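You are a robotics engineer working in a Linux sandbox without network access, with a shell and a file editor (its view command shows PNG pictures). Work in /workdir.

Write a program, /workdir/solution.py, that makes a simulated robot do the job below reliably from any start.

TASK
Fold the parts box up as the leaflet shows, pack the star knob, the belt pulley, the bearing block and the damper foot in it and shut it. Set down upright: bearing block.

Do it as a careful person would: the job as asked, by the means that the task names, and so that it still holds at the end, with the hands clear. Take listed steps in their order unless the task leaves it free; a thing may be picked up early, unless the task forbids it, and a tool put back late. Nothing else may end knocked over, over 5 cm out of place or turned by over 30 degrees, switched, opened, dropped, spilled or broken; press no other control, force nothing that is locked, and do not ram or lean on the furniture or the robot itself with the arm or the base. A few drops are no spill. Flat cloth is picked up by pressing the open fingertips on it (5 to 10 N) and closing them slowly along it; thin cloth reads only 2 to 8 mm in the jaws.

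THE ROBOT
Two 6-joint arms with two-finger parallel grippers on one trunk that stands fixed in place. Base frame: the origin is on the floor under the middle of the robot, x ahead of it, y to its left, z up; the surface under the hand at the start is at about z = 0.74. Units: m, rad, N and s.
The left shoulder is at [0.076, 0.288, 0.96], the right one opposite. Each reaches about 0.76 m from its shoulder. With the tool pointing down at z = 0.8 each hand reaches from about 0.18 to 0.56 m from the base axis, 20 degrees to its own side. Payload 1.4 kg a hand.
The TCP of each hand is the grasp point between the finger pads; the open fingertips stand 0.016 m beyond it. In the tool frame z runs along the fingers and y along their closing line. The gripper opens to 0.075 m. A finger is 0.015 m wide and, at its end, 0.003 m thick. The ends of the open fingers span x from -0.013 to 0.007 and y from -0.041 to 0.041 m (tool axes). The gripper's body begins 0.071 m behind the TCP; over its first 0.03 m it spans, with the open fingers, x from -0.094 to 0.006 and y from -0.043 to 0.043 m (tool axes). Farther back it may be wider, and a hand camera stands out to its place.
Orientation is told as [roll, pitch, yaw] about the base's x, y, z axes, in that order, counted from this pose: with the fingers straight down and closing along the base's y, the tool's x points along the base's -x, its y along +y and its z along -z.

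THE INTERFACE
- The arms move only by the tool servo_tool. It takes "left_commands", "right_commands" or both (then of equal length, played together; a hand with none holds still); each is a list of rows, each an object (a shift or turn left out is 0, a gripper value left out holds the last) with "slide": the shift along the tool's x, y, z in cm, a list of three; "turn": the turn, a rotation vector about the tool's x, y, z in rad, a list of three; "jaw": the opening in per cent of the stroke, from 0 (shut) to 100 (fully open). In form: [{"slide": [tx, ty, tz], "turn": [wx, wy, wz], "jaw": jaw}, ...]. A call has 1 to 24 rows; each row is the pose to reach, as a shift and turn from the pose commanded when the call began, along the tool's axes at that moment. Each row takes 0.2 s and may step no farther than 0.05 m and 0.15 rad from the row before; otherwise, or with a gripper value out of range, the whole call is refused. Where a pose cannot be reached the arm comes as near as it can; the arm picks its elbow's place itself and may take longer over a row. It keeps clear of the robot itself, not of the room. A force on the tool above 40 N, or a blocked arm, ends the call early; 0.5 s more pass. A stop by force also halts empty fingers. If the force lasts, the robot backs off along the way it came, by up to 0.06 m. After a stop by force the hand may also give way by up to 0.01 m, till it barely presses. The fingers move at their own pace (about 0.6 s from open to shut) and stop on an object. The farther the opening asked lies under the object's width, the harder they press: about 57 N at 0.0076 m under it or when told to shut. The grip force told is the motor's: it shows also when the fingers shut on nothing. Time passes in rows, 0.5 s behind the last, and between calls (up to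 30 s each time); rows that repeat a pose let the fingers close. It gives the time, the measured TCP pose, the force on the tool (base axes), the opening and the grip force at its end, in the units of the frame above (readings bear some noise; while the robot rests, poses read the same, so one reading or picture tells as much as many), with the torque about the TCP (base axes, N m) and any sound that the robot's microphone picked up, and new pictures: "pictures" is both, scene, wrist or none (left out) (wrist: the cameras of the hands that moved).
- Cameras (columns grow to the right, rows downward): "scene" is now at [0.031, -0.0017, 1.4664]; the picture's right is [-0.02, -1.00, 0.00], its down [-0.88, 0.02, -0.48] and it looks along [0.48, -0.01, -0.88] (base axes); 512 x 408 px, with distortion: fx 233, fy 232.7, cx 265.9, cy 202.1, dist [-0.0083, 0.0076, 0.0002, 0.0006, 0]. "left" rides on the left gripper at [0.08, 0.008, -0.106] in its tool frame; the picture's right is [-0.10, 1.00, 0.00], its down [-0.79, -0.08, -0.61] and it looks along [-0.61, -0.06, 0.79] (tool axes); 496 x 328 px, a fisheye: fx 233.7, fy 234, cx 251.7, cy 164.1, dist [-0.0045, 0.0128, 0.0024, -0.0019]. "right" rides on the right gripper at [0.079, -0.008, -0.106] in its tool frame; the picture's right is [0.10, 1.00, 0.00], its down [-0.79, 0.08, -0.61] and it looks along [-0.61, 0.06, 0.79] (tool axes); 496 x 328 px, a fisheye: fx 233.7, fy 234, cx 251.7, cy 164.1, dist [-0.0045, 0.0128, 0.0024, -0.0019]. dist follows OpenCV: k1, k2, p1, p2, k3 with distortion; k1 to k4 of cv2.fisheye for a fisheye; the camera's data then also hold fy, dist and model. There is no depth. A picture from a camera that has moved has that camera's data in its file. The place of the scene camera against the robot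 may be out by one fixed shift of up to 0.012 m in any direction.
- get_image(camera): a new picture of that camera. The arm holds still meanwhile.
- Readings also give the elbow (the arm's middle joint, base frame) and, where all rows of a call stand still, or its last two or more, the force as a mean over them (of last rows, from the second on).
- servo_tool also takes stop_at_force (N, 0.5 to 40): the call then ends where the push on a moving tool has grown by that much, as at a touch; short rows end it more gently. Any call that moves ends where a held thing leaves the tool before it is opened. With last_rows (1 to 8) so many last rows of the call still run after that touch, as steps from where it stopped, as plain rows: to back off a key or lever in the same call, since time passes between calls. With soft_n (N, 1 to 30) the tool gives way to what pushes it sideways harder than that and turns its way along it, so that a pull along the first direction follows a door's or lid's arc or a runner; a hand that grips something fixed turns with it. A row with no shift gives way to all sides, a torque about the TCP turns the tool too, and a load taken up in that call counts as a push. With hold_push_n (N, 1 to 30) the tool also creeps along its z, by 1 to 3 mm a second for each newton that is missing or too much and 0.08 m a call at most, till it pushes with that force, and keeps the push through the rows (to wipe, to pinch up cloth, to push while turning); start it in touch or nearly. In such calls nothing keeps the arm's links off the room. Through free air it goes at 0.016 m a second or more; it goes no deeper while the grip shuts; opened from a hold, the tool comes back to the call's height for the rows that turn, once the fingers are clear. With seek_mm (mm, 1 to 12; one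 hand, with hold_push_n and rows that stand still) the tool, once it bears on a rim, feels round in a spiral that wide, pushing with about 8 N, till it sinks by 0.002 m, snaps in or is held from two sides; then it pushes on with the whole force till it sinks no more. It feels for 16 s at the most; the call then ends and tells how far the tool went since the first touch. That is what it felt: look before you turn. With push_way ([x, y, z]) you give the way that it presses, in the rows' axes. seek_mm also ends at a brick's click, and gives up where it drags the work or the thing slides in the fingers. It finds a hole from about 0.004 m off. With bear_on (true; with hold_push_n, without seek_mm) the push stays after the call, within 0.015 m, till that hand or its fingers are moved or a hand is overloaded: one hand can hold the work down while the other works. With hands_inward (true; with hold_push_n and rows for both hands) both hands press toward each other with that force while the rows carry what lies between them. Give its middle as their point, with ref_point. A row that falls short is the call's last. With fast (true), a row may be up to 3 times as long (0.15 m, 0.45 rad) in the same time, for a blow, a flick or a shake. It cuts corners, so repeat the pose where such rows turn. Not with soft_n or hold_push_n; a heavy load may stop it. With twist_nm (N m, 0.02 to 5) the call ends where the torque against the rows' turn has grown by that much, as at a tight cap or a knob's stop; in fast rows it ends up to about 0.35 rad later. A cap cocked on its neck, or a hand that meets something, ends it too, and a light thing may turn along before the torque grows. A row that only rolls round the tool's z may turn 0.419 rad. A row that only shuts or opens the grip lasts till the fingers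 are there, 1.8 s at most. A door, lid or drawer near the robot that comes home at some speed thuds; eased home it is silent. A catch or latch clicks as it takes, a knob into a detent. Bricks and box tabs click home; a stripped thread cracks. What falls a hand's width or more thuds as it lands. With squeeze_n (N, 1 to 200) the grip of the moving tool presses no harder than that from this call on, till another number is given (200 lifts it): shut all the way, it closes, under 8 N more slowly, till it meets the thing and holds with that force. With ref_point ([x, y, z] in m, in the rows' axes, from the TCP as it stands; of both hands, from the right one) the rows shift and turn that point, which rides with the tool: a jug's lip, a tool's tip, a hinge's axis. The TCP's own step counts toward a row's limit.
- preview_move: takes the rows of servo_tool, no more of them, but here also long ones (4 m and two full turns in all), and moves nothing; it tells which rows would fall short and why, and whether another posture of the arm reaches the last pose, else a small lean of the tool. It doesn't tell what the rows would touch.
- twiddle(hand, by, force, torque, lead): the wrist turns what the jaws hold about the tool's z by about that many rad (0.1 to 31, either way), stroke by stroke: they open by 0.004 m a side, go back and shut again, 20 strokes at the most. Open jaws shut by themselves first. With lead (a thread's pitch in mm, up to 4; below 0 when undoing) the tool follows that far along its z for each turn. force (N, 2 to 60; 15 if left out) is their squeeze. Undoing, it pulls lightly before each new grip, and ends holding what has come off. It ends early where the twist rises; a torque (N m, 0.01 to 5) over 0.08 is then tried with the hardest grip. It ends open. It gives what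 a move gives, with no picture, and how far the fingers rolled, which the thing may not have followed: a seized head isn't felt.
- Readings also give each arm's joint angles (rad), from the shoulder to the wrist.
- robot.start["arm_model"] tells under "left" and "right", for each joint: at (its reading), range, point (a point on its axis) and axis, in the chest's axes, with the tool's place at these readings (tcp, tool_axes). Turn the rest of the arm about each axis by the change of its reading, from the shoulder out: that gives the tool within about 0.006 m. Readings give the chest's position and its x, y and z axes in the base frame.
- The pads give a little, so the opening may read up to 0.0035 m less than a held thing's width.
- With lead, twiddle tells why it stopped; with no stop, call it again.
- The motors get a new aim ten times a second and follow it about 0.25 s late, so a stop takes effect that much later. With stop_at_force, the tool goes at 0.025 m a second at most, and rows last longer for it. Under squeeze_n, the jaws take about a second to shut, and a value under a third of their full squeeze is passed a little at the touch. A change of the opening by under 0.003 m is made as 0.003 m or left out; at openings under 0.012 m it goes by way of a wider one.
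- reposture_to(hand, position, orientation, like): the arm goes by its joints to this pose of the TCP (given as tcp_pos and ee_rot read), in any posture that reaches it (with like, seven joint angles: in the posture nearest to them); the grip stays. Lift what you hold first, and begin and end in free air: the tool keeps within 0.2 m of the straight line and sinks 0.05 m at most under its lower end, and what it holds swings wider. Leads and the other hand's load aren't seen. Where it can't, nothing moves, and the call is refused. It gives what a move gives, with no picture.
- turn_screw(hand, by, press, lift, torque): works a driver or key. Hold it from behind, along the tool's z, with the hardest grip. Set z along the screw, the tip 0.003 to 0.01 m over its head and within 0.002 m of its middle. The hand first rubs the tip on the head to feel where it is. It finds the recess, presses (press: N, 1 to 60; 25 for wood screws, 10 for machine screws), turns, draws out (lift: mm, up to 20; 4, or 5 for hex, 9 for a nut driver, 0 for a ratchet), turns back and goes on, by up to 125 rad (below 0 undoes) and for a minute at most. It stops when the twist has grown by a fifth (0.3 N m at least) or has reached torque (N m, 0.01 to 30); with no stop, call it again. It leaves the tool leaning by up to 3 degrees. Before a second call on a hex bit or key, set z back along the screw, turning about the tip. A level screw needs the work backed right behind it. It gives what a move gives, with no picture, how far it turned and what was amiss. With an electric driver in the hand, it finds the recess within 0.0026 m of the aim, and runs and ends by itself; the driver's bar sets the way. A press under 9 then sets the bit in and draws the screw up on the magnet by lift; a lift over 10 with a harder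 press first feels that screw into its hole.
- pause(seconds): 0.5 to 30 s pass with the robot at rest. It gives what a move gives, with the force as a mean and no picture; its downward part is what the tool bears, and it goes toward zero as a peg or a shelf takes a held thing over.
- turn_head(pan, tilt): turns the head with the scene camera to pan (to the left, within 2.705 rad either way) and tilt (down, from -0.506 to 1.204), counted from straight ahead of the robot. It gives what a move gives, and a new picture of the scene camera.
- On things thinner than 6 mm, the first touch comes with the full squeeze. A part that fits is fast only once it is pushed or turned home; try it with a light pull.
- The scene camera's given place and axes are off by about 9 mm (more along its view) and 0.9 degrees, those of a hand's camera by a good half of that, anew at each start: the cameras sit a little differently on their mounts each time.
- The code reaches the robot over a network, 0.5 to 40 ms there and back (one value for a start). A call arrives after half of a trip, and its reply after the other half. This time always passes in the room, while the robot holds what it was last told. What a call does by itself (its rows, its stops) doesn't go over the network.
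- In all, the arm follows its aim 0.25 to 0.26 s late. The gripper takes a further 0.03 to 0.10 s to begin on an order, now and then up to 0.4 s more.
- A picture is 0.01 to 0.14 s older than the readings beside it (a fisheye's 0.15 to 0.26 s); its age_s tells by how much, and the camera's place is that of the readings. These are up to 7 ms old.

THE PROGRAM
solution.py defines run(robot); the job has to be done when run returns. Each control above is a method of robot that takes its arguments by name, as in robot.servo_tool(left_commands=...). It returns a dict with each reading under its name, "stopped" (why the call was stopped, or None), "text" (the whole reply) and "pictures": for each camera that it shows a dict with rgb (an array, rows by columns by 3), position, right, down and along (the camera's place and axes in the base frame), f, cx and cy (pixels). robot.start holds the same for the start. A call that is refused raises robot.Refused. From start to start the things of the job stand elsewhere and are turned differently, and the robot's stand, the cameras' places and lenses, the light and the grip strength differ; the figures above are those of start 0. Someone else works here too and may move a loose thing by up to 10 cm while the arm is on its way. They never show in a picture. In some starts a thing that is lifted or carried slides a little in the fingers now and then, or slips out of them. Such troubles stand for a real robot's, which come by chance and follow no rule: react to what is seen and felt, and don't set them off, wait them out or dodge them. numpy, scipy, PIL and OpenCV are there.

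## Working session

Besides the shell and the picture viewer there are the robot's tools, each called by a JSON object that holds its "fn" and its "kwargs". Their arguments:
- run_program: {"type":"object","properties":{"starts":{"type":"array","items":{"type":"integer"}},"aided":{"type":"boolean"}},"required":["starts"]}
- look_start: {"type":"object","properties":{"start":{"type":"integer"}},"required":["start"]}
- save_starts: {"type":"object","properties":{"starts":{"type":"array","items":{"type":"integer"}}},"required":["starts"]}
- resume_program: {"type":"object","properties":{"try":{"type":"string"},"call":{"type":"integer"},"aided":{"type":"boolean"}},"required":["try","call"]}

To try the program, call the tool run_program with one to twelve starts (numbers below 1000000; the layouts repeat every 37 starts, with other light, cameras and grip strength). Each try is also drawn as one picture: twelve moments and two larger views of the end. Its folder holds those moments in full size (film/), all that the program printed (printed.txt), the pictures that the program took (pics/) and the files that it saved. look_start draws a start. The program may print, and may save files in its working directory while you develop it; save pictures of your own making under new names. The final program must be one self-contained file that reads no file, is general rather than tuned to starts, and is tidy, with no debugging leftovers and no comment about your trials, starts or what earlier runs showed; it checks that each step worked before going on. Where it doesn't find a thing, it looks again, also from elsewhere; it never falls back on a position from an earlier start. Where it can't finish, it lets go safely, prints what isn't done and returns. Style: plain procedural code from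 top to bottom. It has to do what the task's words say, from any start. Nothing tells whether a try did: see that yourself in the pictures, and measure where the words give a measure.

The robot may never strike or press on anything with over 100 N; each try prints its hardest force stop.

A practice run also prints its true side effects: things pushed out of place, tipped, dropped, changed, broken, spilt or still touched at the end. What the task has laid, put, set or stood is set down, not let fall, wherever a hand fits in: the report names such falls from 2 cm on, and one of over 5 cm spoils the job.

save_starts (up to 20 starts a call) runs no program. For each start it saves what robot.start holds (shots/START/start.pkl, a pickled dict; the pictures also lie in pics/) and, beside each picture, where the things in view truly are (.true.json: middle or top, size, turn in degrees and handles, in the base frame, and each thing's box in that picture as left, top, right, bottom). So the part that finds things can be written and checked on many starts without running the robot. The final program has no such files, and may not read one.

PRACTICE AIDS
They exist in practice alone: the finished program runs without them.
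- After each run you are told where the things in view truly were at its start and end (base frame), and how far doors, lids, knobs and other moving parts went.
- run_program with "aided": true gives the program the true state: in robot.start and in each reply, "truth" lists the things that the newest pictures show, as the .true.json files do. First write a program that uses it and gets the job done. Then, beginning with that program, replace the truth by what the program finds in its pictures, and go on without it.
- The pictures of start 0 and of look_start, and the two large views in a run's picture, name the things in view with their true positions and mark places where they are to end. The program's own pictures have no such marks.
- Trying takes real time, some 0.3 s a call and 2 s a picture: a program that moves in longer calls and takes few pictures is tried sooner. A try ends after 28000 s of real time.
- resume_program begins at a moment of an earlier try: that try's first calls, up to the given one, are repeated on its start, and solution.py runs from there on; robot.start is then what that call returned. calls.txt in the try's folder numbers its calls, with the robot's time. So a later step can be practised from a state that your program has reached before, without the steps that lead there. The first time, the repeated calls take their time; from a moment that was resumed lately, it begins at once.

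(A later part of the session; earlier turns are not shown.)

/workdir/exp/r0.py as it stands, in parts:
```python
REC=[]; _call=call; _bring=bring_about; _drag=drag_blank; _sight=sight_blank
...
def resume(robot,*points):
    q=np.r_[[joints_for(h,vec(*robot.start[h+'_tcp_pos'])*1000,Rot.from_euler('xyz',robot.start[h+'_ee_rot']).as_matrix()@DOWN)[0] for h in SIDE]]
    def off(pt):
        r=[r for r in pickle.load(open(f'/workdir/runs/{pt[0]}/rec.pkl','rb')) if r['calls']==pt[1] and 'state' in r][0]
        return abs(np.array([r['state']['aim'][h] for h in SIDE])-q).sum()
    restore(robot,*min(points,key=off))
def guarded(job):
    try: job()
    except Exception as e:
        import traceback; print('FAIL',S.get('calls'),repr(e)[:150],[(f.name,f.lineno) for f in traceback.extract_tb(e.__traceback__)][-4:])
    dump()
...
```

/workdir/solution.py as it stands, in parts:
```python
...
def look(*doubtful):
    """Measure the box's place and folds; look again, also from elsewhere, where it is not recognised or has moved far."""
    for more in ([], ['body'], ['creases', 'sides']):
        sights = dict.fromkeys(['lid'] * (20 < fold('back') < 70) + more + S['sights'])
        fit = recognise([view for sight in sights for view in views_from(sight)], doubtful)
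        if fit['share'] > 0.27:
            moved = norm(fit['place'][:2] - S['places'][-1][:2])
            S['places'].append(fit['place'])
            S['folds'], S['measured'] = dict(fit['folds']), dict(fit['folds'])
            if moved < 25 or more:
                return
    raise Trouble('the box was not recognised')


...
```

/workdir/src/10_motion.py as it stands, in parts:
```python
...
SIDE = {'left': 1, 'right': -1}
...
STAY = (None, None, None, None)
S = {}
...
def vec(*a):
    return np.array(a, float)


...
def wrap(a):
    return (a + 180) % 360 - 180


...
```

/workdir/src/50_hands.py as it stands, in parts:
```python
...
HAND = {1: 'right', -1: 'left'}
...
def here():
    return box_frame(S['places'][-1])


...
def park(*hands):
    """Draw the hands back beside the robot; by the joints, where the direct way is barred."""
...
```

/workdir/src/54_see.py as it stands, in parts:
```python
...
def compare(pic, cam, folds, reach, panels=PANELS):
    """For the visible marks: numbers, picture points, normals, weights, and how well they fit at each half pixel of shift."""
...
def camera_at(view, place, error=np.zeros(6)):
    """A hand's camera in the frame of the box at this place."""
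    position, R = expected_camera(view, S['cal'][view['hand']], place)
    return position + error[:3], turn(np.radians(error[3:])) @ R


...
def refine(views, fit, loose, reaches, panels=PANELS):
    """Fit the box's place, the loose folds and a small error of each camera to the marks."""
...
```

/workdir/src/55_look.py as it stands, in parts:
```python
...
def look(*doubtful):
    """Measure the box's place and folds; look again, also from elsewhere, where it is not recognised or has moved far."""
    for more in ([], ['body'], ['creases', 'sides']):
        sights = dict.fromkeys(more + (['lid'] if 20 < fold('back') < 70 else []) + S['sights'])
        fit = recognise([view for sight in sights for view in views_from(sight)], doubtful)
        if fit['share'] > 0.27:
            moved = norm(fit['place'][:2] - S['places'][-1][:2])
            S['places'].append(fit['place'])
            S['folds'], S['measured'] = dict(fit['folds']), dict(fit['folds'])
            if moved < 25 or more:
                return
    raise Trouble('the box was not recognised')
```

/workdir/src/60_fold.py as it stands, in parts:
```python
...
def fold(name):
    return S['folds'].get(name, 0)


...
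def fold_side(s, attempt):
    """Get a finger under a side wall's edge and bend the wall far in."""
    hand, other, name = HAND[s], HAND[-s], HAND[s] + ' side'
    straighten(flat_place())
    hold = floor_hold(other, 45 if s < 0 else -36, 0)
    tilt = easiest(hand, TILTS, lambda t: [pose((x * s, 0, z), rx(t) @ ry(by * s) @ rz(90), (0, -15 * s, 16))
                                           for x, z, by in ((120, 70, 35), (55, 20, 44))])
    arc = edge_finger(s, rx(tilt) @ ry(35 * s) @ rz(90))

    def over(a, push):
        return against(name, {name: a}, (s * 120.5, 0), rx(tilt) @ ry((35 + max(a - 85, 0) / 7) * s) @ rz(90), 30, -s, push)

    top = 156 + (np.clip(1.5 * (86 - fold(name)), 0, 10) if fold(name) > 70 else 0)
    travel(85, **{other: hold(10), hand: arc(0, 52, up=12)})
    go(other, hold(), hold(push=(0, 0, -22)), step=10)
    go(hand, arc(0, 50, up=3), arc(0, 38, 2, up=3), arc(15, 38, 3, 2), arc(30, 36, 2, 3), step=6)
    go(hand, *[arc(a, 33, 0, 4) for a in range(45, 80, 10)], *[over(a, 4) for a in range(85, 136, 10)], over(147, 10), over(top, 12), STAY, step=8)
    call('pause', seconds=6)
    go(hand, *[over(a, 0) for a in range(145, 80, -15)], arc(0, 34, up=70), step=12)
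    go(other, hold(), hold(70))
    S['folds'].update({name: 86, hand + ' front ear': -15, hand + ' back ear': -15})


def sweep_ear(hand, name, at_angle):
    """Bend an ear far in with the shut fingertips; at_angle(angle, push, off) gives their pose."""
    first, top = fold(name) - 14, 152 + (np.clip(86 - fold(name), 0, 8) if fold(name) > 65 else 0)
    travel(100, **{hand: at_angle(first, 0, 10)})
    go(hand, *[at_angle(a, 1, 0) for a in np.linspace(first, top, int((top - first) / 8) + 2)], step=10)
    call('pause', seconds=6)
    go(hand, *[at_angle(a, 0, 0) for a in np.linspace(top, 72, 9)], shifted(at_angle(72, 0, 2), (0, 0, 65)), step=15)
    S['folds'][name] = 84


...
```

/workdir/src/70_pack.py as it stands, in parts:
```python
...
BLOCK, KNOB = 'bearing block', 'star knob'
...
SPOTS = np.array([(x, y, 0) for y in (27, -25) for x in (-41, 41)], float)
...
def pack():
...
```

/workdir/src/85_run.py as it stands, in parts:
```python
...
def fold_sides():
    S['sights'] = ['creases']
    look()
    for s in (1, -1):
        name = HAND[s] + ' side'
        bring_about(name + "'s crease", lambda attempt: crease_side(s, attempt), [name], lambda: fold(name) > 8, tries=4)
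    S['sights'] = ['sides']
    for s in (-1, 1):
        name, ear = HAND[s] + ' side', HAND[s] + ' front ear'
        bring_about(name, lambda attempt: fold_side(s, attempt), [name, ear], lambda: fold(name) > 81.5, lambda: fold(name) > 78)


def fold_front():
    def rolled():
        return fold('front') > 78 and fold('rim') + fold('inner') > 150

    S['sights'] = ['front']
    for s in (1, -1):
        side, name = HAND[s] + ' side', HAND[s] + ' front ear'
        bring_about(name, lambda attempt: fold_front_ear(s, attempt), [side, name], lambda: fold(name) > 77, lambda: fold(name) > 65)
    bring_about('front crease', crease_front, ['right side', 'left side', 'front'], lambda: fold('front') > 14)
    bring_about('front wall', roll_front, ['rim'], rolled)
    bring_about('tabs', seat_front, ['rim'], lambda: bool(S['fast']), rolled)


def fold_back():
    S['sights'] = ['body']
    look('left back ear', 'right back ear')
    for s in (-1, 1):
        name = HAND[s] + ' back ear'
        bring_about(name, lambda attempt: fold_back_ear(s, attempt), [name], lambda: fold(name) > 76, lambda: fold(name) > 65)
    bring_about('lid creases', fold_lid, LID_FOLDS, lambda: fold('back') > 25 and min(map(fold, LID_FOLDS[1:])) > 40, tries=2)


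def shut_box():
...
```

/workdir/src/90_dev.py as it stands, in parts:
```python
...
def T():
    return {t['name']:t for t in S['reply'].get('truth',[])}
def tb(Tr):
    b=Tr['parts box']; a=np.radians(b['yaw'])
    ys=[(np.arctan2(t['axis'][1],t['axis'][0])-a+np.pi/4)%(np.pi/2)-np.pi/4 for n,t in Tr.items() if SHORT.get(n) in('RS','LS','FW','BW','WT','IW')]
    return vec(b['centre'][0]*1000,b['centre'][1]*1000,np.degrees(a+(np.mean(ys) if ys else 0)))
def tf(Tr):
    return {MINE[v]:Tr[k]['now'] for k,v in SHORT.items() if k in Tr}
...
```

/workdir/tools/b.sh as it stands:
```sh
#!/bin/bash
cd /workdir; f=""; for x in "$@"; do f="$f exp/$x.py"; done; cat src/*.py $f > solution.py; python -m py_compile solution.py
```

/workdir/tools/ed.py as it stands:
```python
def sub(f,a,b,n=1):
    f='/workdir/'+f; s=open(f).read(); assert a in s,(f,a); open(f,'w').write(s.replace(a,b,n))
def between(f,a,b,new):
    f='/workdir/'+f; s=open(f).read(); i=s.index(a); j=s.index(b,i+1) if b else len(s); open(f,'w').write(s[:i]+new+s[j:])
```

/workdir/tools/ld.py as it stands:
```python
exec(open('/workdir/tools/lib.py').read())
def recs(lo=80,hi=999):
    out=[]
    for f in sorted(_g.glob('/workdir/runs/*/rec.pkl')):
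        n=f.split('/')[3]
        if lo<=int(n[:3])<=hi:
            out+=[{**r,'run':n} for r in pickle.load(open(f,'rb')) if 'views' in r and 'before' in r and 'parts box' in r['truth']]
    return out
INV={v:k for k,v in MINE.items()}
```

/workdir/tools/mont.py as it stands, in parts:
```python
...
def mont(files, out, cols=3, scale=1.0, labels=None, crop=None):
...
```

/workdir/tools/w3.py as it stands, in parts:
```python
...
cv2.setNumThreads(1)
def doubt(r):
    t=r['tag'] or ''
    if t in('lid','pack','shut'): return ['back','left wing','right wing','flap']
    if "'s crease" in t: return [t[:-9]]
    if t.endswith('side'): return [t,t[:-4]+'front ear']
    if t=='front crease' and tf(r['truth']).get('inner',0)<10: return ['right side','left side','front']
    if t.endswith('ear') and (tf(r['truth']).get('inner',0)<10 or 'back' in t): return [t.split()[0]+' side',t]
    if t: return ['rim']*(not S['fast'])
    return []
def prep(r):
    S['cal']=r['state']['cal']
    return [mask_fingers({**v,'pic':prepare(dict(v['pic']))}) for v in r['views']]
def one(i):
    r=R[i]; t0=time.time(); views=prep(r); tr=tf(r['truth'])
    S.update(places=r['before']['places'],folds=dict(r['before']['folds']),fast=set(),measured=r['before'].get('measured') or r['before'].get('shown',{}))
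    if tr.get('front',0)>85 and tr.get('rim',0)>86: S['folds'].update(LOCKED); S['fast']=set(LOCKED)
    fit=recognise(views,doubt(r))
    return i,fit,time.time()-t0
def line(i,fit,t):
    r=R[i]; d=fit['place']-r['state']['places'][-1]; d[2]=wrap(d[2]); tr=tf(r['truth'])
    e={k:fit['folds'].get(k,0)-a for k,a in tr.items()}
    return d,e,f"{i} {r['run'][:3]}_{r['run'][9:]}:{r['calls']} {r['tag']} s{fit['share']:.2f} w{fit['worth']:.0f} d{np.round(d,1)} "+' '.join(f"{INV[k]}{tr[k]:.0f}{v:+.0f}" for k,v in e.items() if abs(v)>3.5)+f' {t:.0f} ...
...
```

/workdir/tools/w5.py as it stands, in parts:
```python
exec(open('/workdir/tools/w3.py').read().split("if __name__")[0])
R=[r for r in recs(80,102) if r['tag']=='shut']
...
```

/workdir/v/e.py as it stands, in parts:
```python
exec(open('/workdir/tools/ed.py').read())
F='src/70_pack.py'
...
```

```bash
cd /workdir && cat exp/r1.py && cat >> exp/r0.py <<'E'
_find=find_part; _pp=pack_part
def find_part(name,pic,cam,near=None):
    o,p=_find(name,pic,cam,near); t=T().get(name)
    REC.append(dict(tag='part',name=name,pic={k:x for k,x in pic.items() if k not in('light','free')},cam=cam,near=near,truth=t,calls=S['calls']))
    if t and o>0 and 'err' in S: d=p[:2]-vec(*t['centre'][:2])*1000-S['err'][:2]; print(S['calls'],'see',name,f'{o:.2f}',np.round(d,1),round(wrap(2*(p[2]-t['yaw']))/2) if name==BLOCK else '',file=TR)
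    else: print(S['calls'],'see',name,o,bool(t),file=TR)
    return o,p
def pack_part(name,waiting,plan):
    _pp(name,waiting,plan); t=T().get(name); c,B=here()
    print(f"{S['calls']}:{name[:3]} {plan[1][0]}{plan[2]}",np.round((B.T@(S['parts'][name]-c))[:2]-SPOTS[S['packed'][name]][:2]).astype(int),f"t{t['tilt']}" if t and t['tilt'] else '',end='; ')
E
python - <<'E'
exec(open('/workdir/tools/ed.py').read())
sub('src/55_look.py',"dict.fromkeys(['lid'] * (20 < fold('back') < 70) + more + S['sights'])","dict.fromkeys((['lid'] if 20 < fold('back') < 70 else []) + more + S['sights'])")
sub('src/55_look.py',"""        sights = dict.fromkeys((['lid'] if 20 < fold('back') < 70 else []) + more + S['sights'])
""","""        sights = dict.fromkeys(more + (['lid'] if 20 < fold('back') < 70 else []) + S['sights'])
""")
E
cat tools/t.sh; tools/t.sh 103_start53 82 150
```

```text
_run=run
def run(robot): guarded(lambda:_run(robot))
#!/bin/bash
cd /workdir; echo "== $1"; awk -v a=$2 -v b=$3 '$1>=a && $1<=b' runs/$1/trace.txt | grep -v "anchor\|snap\|^right\|^left" | sed 's/  */ /g' | cut -c1-${4:-170}
== 103_start53
82 travel<fold_side:13 L[-126,5,21] e-1,1,3 F1,-3,0 g30 R[45,6,10] e0,0,-1 F1,-1,2 g0 
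83 fold_side:14 R[45,6,3] e2,-4,-5 F2,-1,20 g0 
84 fold_side:15 L[-106,5,28] e0,-1,0 F-4,3,-4 g30 LS31 
85 fold_side:16 L[-46,-1,29] e-4,0,-0 F-9,1,14 g30 LS141 LFE-13 LBE-13 
86 fold_side:17 LS144 LFE-24 LBE-24 
87 fold_side:18 L[-108,5,79] e-1,0,2 F0,-1,-2 g30 LS84 LFE-9 LBE-9 
88 fold_side:19 R[45,6,70] e-1,-1,1 F0,0,-2 g0 
89 travel<views_from:4 L[-68,-33,151] e0,0,2 F0,3,-0 g74 R[68,-33,151] e1,-2,-2 F0,2,-1 g75 
91 travel<fold_side:13 L[-126,5,21] e-1,2,0 F0,-2,1 g30 R[45,6,10] e0,1,1 F2,-3,2 g0 
92 fold_side:14 R[45,6,3] e3,-5,-4 F2,0,21 g0 
93 fold_side:15 L[-106,5,28] e5,0,3 F-1,1,-1 g30 LS90 
94 fold_side:16 L[-44,-2,25] e-1,-1,4 F-9,0,16 g30 LS148 LFE-31 LBE-31 
95 fold_side:17 LS156 LFE-64 LBE-64 
96 fold_side:18 L[-108,5,79] e0,0,1 F1,1,-2 g30 LS92 LFE-33 LBE-33 
97 fold_side:19 R[45,6,70] e0,-3,1 F0,0,-2 g0 
98 travel<views_from:4 L[-68,-33,151] e0,0,3 F0,-2,-1 g75 R[68,-33,151] e1,-2,-0 F-2,2,0 g75 
100 travel<fold_side:13 L[-36,6,10] e1,0,2 F-1,0,2 g0 R[126,6,21] e-1,1,-1 F0,-1,2 g30 
101 fold_side:14 L[-36,6,3] e-2,-1,-4 F-2,1,16 g0 
102 fold_side:15 R[106,6,27] e-2,1,1 F-1,4,-4 g30 RS33 
103 fold_side:16 R[46,0,28] e5,-1,-1 F10,2,14 g30 RS142 RFE-15 RBE-15 
104 fold_side:17 RS146 RFE-28 RBE-28 
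105 fold_side:18 R[108,6,79] e0,-1,-1 F-1,2,-1 g30 RS85 RFE-12 RBE-12 
106 fold_side:19 L[-36,6,70] e2,0,3 F-1,0,-2 g0 
107 travel<views_from:4 L[-68,-33,151] e0,-1,3 F1,3,0 g75 R[68,-33,151] e0,1,0 F-1,1,-1 g75 
109 travel<fold_side:13 L[-36,6,10] e1,2,1 F0,-1,2 g0 R[126,6,21] e1,1,0 F0,1,1 g30 
110 fold_side:14 L[-36,6,3] e-1,-1,-4 F-1,0,18 g0 
111 fold_side:15 R[106,6,27] e-6,1,4 F1,1,-3 g30 RS90 
112 fold_side:16 R[44,0,24] e2,-3,4 F8,2,17 g30 RS148 RFE-33 RBE-33 
113 fold_side:17 RS158 RFE-71 RBE-71 
114 fold_side:18 R[108,6,79] e1,-1,-1 F0,0,-2 g30 RS94 RFE-38 RBE-38 
115 fold_side:19 L[-36,6,70] e3,1,4 F-1,0,-2 g0 
116 travel<views_from:4 L[-68,-33,151] e1,0,2 F0,3,-0 g75 R[68,-33,151] e1,-1,1 F-2,2,-0 g75 
118 travel<fold_front_ear:19 L[-28,31,10] e0,1,3 F0,0,1 g0 R[135,-83,88] e1,-1,-0 F-1,3,-1 g0 
119 fold_front_ear:20 L[-28,31,3] e-3,0,-3 F0,0,10 g0 
120 fold_front_ear:22 R[135,-83,13] e-1,-1,0 F0,-1,2 g0 
121 fold_front_ear:23 R[84,-116,11] e0,0,1 F-1,2,-2 g0 RFE9 
122 fold_front_ear:23 R[92,-117,11] e0,0,1 F0,0,-0 g0 
123 travel<sweep_ear:3 R[99,-119,11] e-1,2,0 F-1,0,1 g0 
124 sweep_ear:4 R[59,-39,30] e32,-18,-12 F8,-13,13 g0 RS109 RFE32 FW-11 WT8 BW2 box d-2,4,0 t2 
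125 sweep_ear:5 box d-3,5,0 t2 
126 sweep_ear:6 R[49,-91,86] e0,1,0 F0,0,-3 g0 RS92 RFE8 FW0 WT1 BW0 box d-3,5,0 
127 fold_front_ear:26 L[-28,31,70] e-1,0,2 F1,0,-2 g0 box d-1,4,0 
128 travel<views_from:4 L[-68,-86,151] e0,0,2 F0,2,0 g75 R[68,-86,151] e0,0,1 F1,-1,1 g75 box d-1,4,0 
130 travel<fold_front_ear:19 L[-28,31,10] e1,1,4 F0,0,1 g0 R[107,-114,86] e0,1,1 F1,-2,-0 g0 
131 fold_front_ear:20 L[-28,31,3] e-1,0,-3 F-1,2,12 g0 
132 fold_front_ear:22 R[107,-114,11] e-2,-1,0 F1,1,1 g0 
133 fold_front_ear:23 R[92,-117,11] e0,0,1 F-2,1,-2 g0 RFE10 
134 travel<sweep_ear:3 R[100,-119,11] e0,1,0 F1,-1,2 g0 
135 sweep_ear:4 R[59,-39,31] e9,-9,-5 F0,-1,1 g0 RFE106 box d-2,15,2 
136 sweep_ear:5 RFE114 box d-2,14,2 
137 sweep_ear:6 R[50,-93,87] e0,0,1 F-3,3,-1 g0 RS90 RFE66 box d-2,14,2 
138 fold_front_ear:26 L[-28,31,70] e-1,-1,3 F0,-2,-1 g0 box d-1,12,2 
139 travel<views_from:4 L[-68,-86,151] e0,0,2 F1,2,1 g75 R[68,-86,151] e0,1,-1 F1,-1,-0 g75 box d-1,12,2 
141 travel<fold_front_ear:19 L[-28,31,10] e-1,0,2 F-1,-1,2 g0 R[64,-116,88] e0,0,0 F-2,1,-1 g0 
142 fold_front_ear:20 L[-28,31,3] e-2,-1,-3 F-3,2,13 g0 
143 travel<sweep_ear:3 R[64,-116,13] e2,0,-1 F2,-2,1 g0 
144 sweep_ear:4 R[67,-36,32] e3,-2,-3 F-1,-1,2 g0 RS84 RFE156 
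145 sweep_ear:5 
146 sweep_ear:6 R[50,-90,89] e1,-1,-1 F0,0,-1 g0 RFE92 
147 fold_front_ear:26 L[-28,31,70] e2,0,2 F0,0,-1 g0 
148 travel<views_from:4 L[-68,-86,151] e-1,-1,2 F0,-3,-0 g75 R[68,-86,151] e0,1,-1 F2,-3,-1 g75 
150 travel<fold_front_ear:19 L[-133,-88,87] e-1,0,2 F-1,-1,1 g0 R[28,31,11] e-1,1,2 F3,-5,1 g0 
```

```bash
cd /workdir && cat > tools/w4.py <<'E'
exec(open('/workdir/tools/w3.py').read().split("if __name__")[0])
def overlay(v,cam,folds,k=3):
    pic=v['pic']; ids,uv,nm,w,tab=compare(pic,cam,folds,2)
    im=cv2.resize(pic['rgb'][...,::-1],None,fx=k,fy=k,interpolation=cv2.INTER_CUBIC)
    for p,t in zip(uv,tab): x=t.max(); cv2.circle(im,tuple(((p+.5)*k).astype(int)),1+int(abs(x)*6),(0,255,0) if x>0.02 else (0,0,255) if x<-0.02 else (255,0,0),-1)
    c=(np.median(uv,0)*k).astype(int) if len(uv) else [700,400]; x0=np.clip(c[0]-380,0,496*k-760); y0=np.clip(c[1]-300,0,328*k-560)
    return im[y0:y0+560,x0:x0+760],tab.max(1).sum() if len(uv) else 0
if __name__=='__main__':
    ims=[];L=[]
    for a in sys.argv[1:]:
        run,calls=a.split(':'); n=int(run[:3]); R=[r for r in recs(n,n) if r['run'].endswith('start'+run[4:]) and r['calls']==int(calls)]
        _,fit,t=one(0); r=R[0]; views=prep(r); print(line(0,fit,t)[2]); print(np.round(fit['errors'],1))
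        tr=refine(views,{'place':fit['place'],'folds':{**fit['folds'],**tf(r['truth'])},'errors':0*fit['errors']},(),(4,2,2)); print(np.round(tr['errors'],1))
        for f,n in ((fit,'fit'),(tr,'true')):
            for v,e in list(zip(views,f['errors']))[-2:]:
                im,w=overlay(v,camera_at(v,f['place'],e),f['folds']); ims.append(im); L.append(f'{a} {n} {w:.1f}')
    mont(ims,'/workdir/v/a.png',2,0.9,L)
E
python - <<'E'
exec(open('/workdir/tools/ed.py').read())
sub('tools/w3.py',"def doubt(r):\n","def doubt(r):\n    if 'doubtful' in r: return r['doubtful']\n")
sub('tools/w3.py',"d=fit['place']-r['state']['places'][-1];","d=fit['place']-tb(r['truth'])-r['state']['err'];")
E
python tools/w4.py 103_53:108
```

```text
0 103_53:108 right side s0.61 w56 d[ 0.5 -0.7  0.1] RS85-5 LBE-33+18 1s
[[ 0.4  0.1  0.9 -0.1 -0.1  0.1]
 [-0.4 -0.1 -0.3  0.1 -0.  -0.1]]
[[ 1.2  0.  -0.4 -0.  -0.   0.1]
 [-1.2 -0.  -0.9  0.2 -0.1 -0.1]]
```

View /workdir/v/a.png

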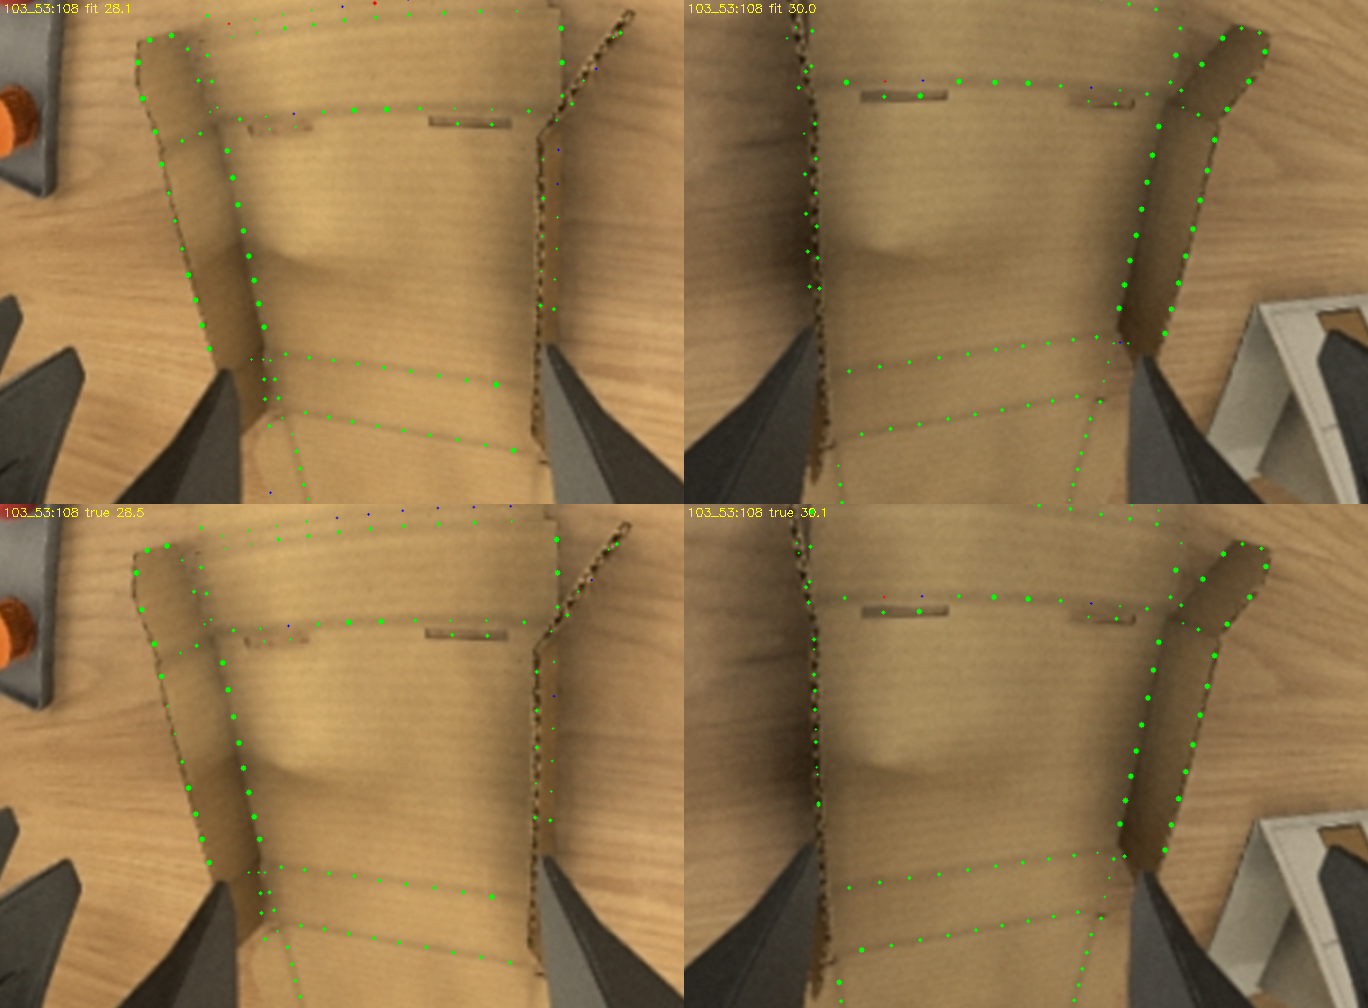

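```bash
cd /workdir && python - <<'E'
exec(open('/workdir/tools/ed.py').read())
sub('src/85_run.py',"""[name, ear], lambda: fold(name) > 81.5, lambda: fold(name) > 78)
""","""[name, ear], lambda: fold(name) > 75, lambda: fold(name) > 70)
        S['folds'][HAND[s] + ' back ear'] = fold(ear)
""")
sub('src/85_run.py',"    look('left back ear', 'right back ear')\n","")
sub('src/85_run.py',"lambda: fold(name) > 77, lambda: fold(name) > 65","lambda: fold(name) > 74, lambda: fold(name) > 65")
sub('src/85_run.py',"lambda: fold(name) > 76, lambda: fold(name) > 65","lambda: fold(name) > 74, lambda: fold(name) > 65")
sub('src/60_fold.py',"    top = 156 + (np.clip(1.5 * (86 - fold(name)), 0, 10) if fold(name) > 70 else 0)\n","")
sub('src/60_fold.py',"over(top, 12), STAY","over(156, 12), STAY")
sub('src/60_fold.py',"first, top = fold(name) - 14, 152 + (np.clip(86 - fold(name), 0, 8) if fold(name) > 65 else 0)","first, top = fold(name) - 14, 152")
open('exp/s5.py','w').write('''def run(robot):
    def job():
        resume(robot,('103_start53',272)); pack(); shut_box(); park(*SIDE)
    guarded(job)
''')
E
tools/b.sh r0 s5; sed -n '270,275p' runs/103_start53/calls.txt | cut -c1-150
```

```text
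270 696.9 s servo_tool
271 699.1 s servo_tool
272 700.0 s servo_tool
273 708.4 s servo_tool
274 709.4 s turn_head
275 710.8 s turn_head
```

{"fn": "resume_program", "kwargs": {"try": "103_start53", "call": 272, "aided": true}}

```text
start 53: the program ran to its end; ended at 964 s after 135 calls; force stops 0; side effects: none; picture: runs/104_start53/film.png
truly, at the start (base frame, m): parts box middle [0.382, 0.118, 0.741], turned -110.0 degrees; star knob middle [0.29, -0.195, 0.756], turned 65.0 degrees; parts box inside top [0.383, 0.117, 0.743], turned -110.0 degrees; belt pulley middle [0.32, -0.129, 0.755], turned 65.0 degrees; bearing block middle [0.201, -0.154, 0.758], turned 155.0 degrees; damper foot middle [0.231, -0.088, 0.756], turned 65.0 degrees; parts box right front ear middle [0.255, 0.048, 0.741], turned to -0.0 degrees (shut 90.0, open 0.0); parts box right side middle [0.345, 0.016, 0.741], turned to 0.0 degrees (shut 90.0, open 0.0); parts box front wall middle [0.294, 0.149, 0.741], turned to -0.0 degrees (shut 90.0, open 0.0); parts box wall top middle [0.27, 0.158, 0.741], turned to -0.0 degrees (shut 90.0, open 0.0); parts box inner wall middle [0.247, 0.166, 0.741], turned to 0.0 degrees (shut 90.0, open 0.0); parts box right back ear middle [0.432, -0.015, 0.741], turned to 0.0 degrees (shut 90.0, open 0.0); order tray middle [0.26, -0.141, 0.747], turned 65.0 degrees; parts box back wall middle [0.469, 0.086, 0.741], turned to -0.0 degrees (shut 90.0, open 0.0); parts box left front ear middle [0.329, 0.252, 0.741], turned to -0.0 degrees (shut 90.0, open 0.0); parts box left side middle [0.418, 0.219, 0.741], turned to 0.0 degrees (shut 90.0, open 0.0)
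truly, at the end (base frame, m): parts box inside top [0.389, 0.08, 0.743], turned -85.0 degrees; folded blue t-shirt middle [0.305, 0.545, 0.771], turned -89.0 degrees; blue t-shirt middle [0.338, -0.399, 0.777], its own corners (two of the hem, then the upper outer ends) [[0.314, -0.428, 0.745], [0.325, -0.369, 0.745], [0.308, -0.31, 0.745], [0.384, -0.445, 0.745]], the middle of its top edge [0.352, -0.372, 0.804], 19% lying open; shirt basket middle [0.33, -0.39, 0.77], turned -90.0 degrees; folded blue t-shirt middle [0.315, 0.549, 0.75], turned -91.0 degrees; box leaflet middle [0.573, 0.529, 0.873], turned -89.0 degrees; order tray middle [0.26, -0.141, 0.747], turned 65.0 degrees; parts box left side middle [0.381, 0.166, 0.763], turned to 90.7 degrees (shut 90.0, open 0.0); parts box left lid wing middle [0.384, 0.162, 0.765], turned to 87.6 degrees (shut 90.0, open 0.0); parts box wall top middle [0.319, 0.074, 0.785], turned to 88.6 degrees (shut 90.0, open 0.0)
truly, parts that move: parts box right front ear turns from 90 (shut) to 0 (open) degrees: -0 at the start, -71 to 156.1 on the way, 89.6 at the end; parts box right side turns from 90 (shut) to 0 (open) degrees: 0 at the start, 0 to 158.3 on the way, 90.5 at the end; parts box front wall turns from 90 (shut) to 0 (open) degrees: -0 at the start, -10.6 to 90.7 on the way, 89.3 at the end; parts box wall top turns from 90 (shut) to 0 (open) degrees: -0 at the start, -0 to 97.3 on the way, 88.6 at the end; parts box inner wall turns from 90 (shut) to 0 (open) degrees: 0 at the start, 0 to 109.6 on the way, 90.4 at the end; parts box right back ear turns from 90 (shut) to 0 (open) degrees: 0 at the start, -71 to 145.1 on the way, 89.7 at the end; parts box back wall turns from 90 (shut) to 0 (open) degrees: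 -0 at the start, -0.8 to 90.6 on the way, 90.2 at the end; parts box left front ear turns from 90 (shut) to 0 (open) degrees: -0 at the start, -63.7 to 144.2 on the way, 89.6 at the end
297:bea r-20 [-1 -1] ; 319:dam r-20 [1 3] ; 337:sta r12 [-1  0] ; 359:bel l36 [1 0] ; 363:; 375:; 406:BW90 LID93 LW88 RW88(94) FL88;
```

View /workdir/runs/104_start53/film.png

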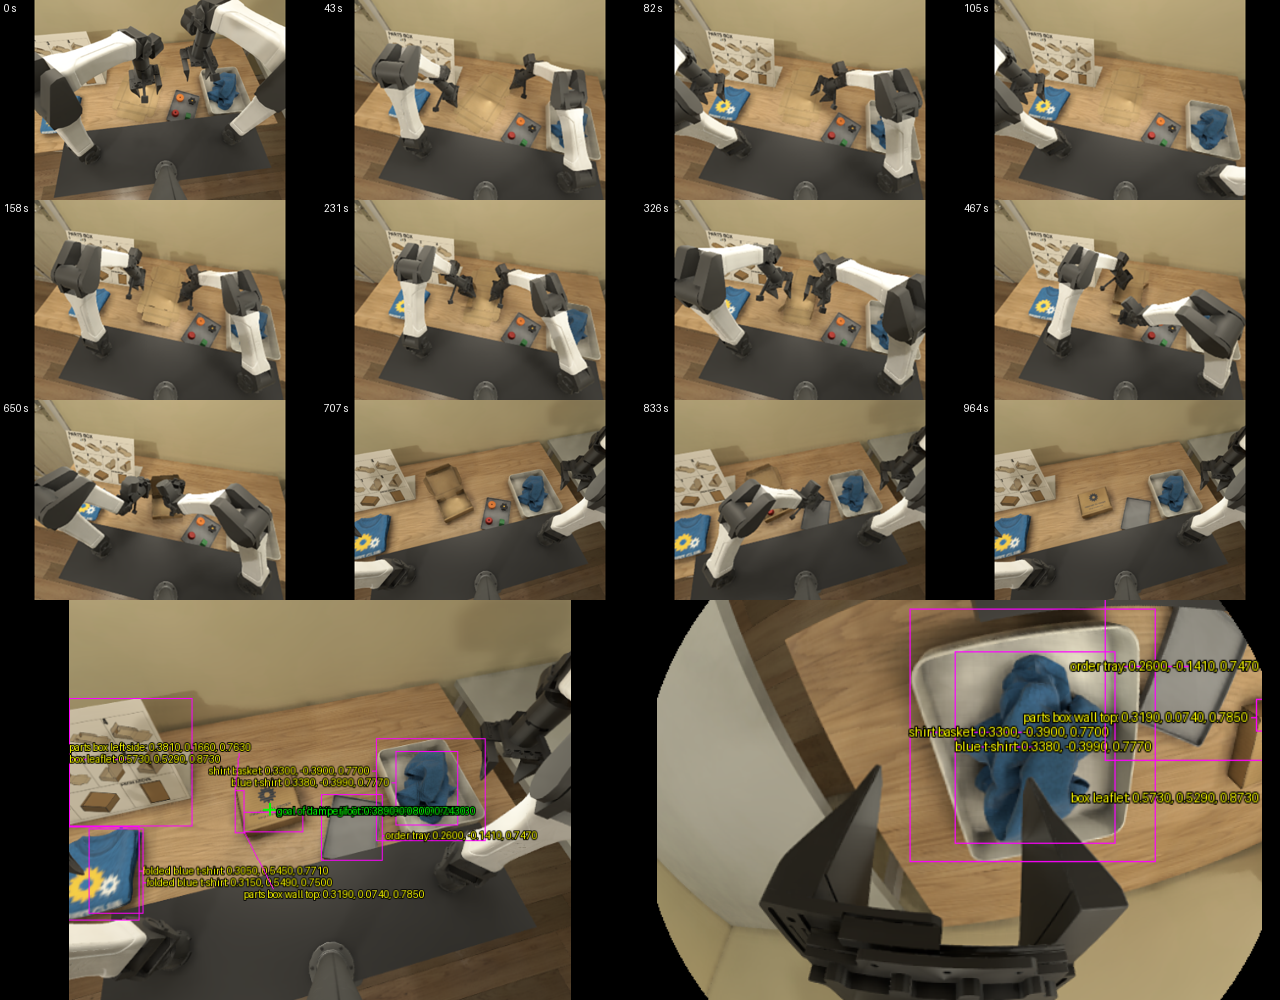

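```bash
cd /workdir
tools/b.sh r0 r1
```

```text
(no output)
```

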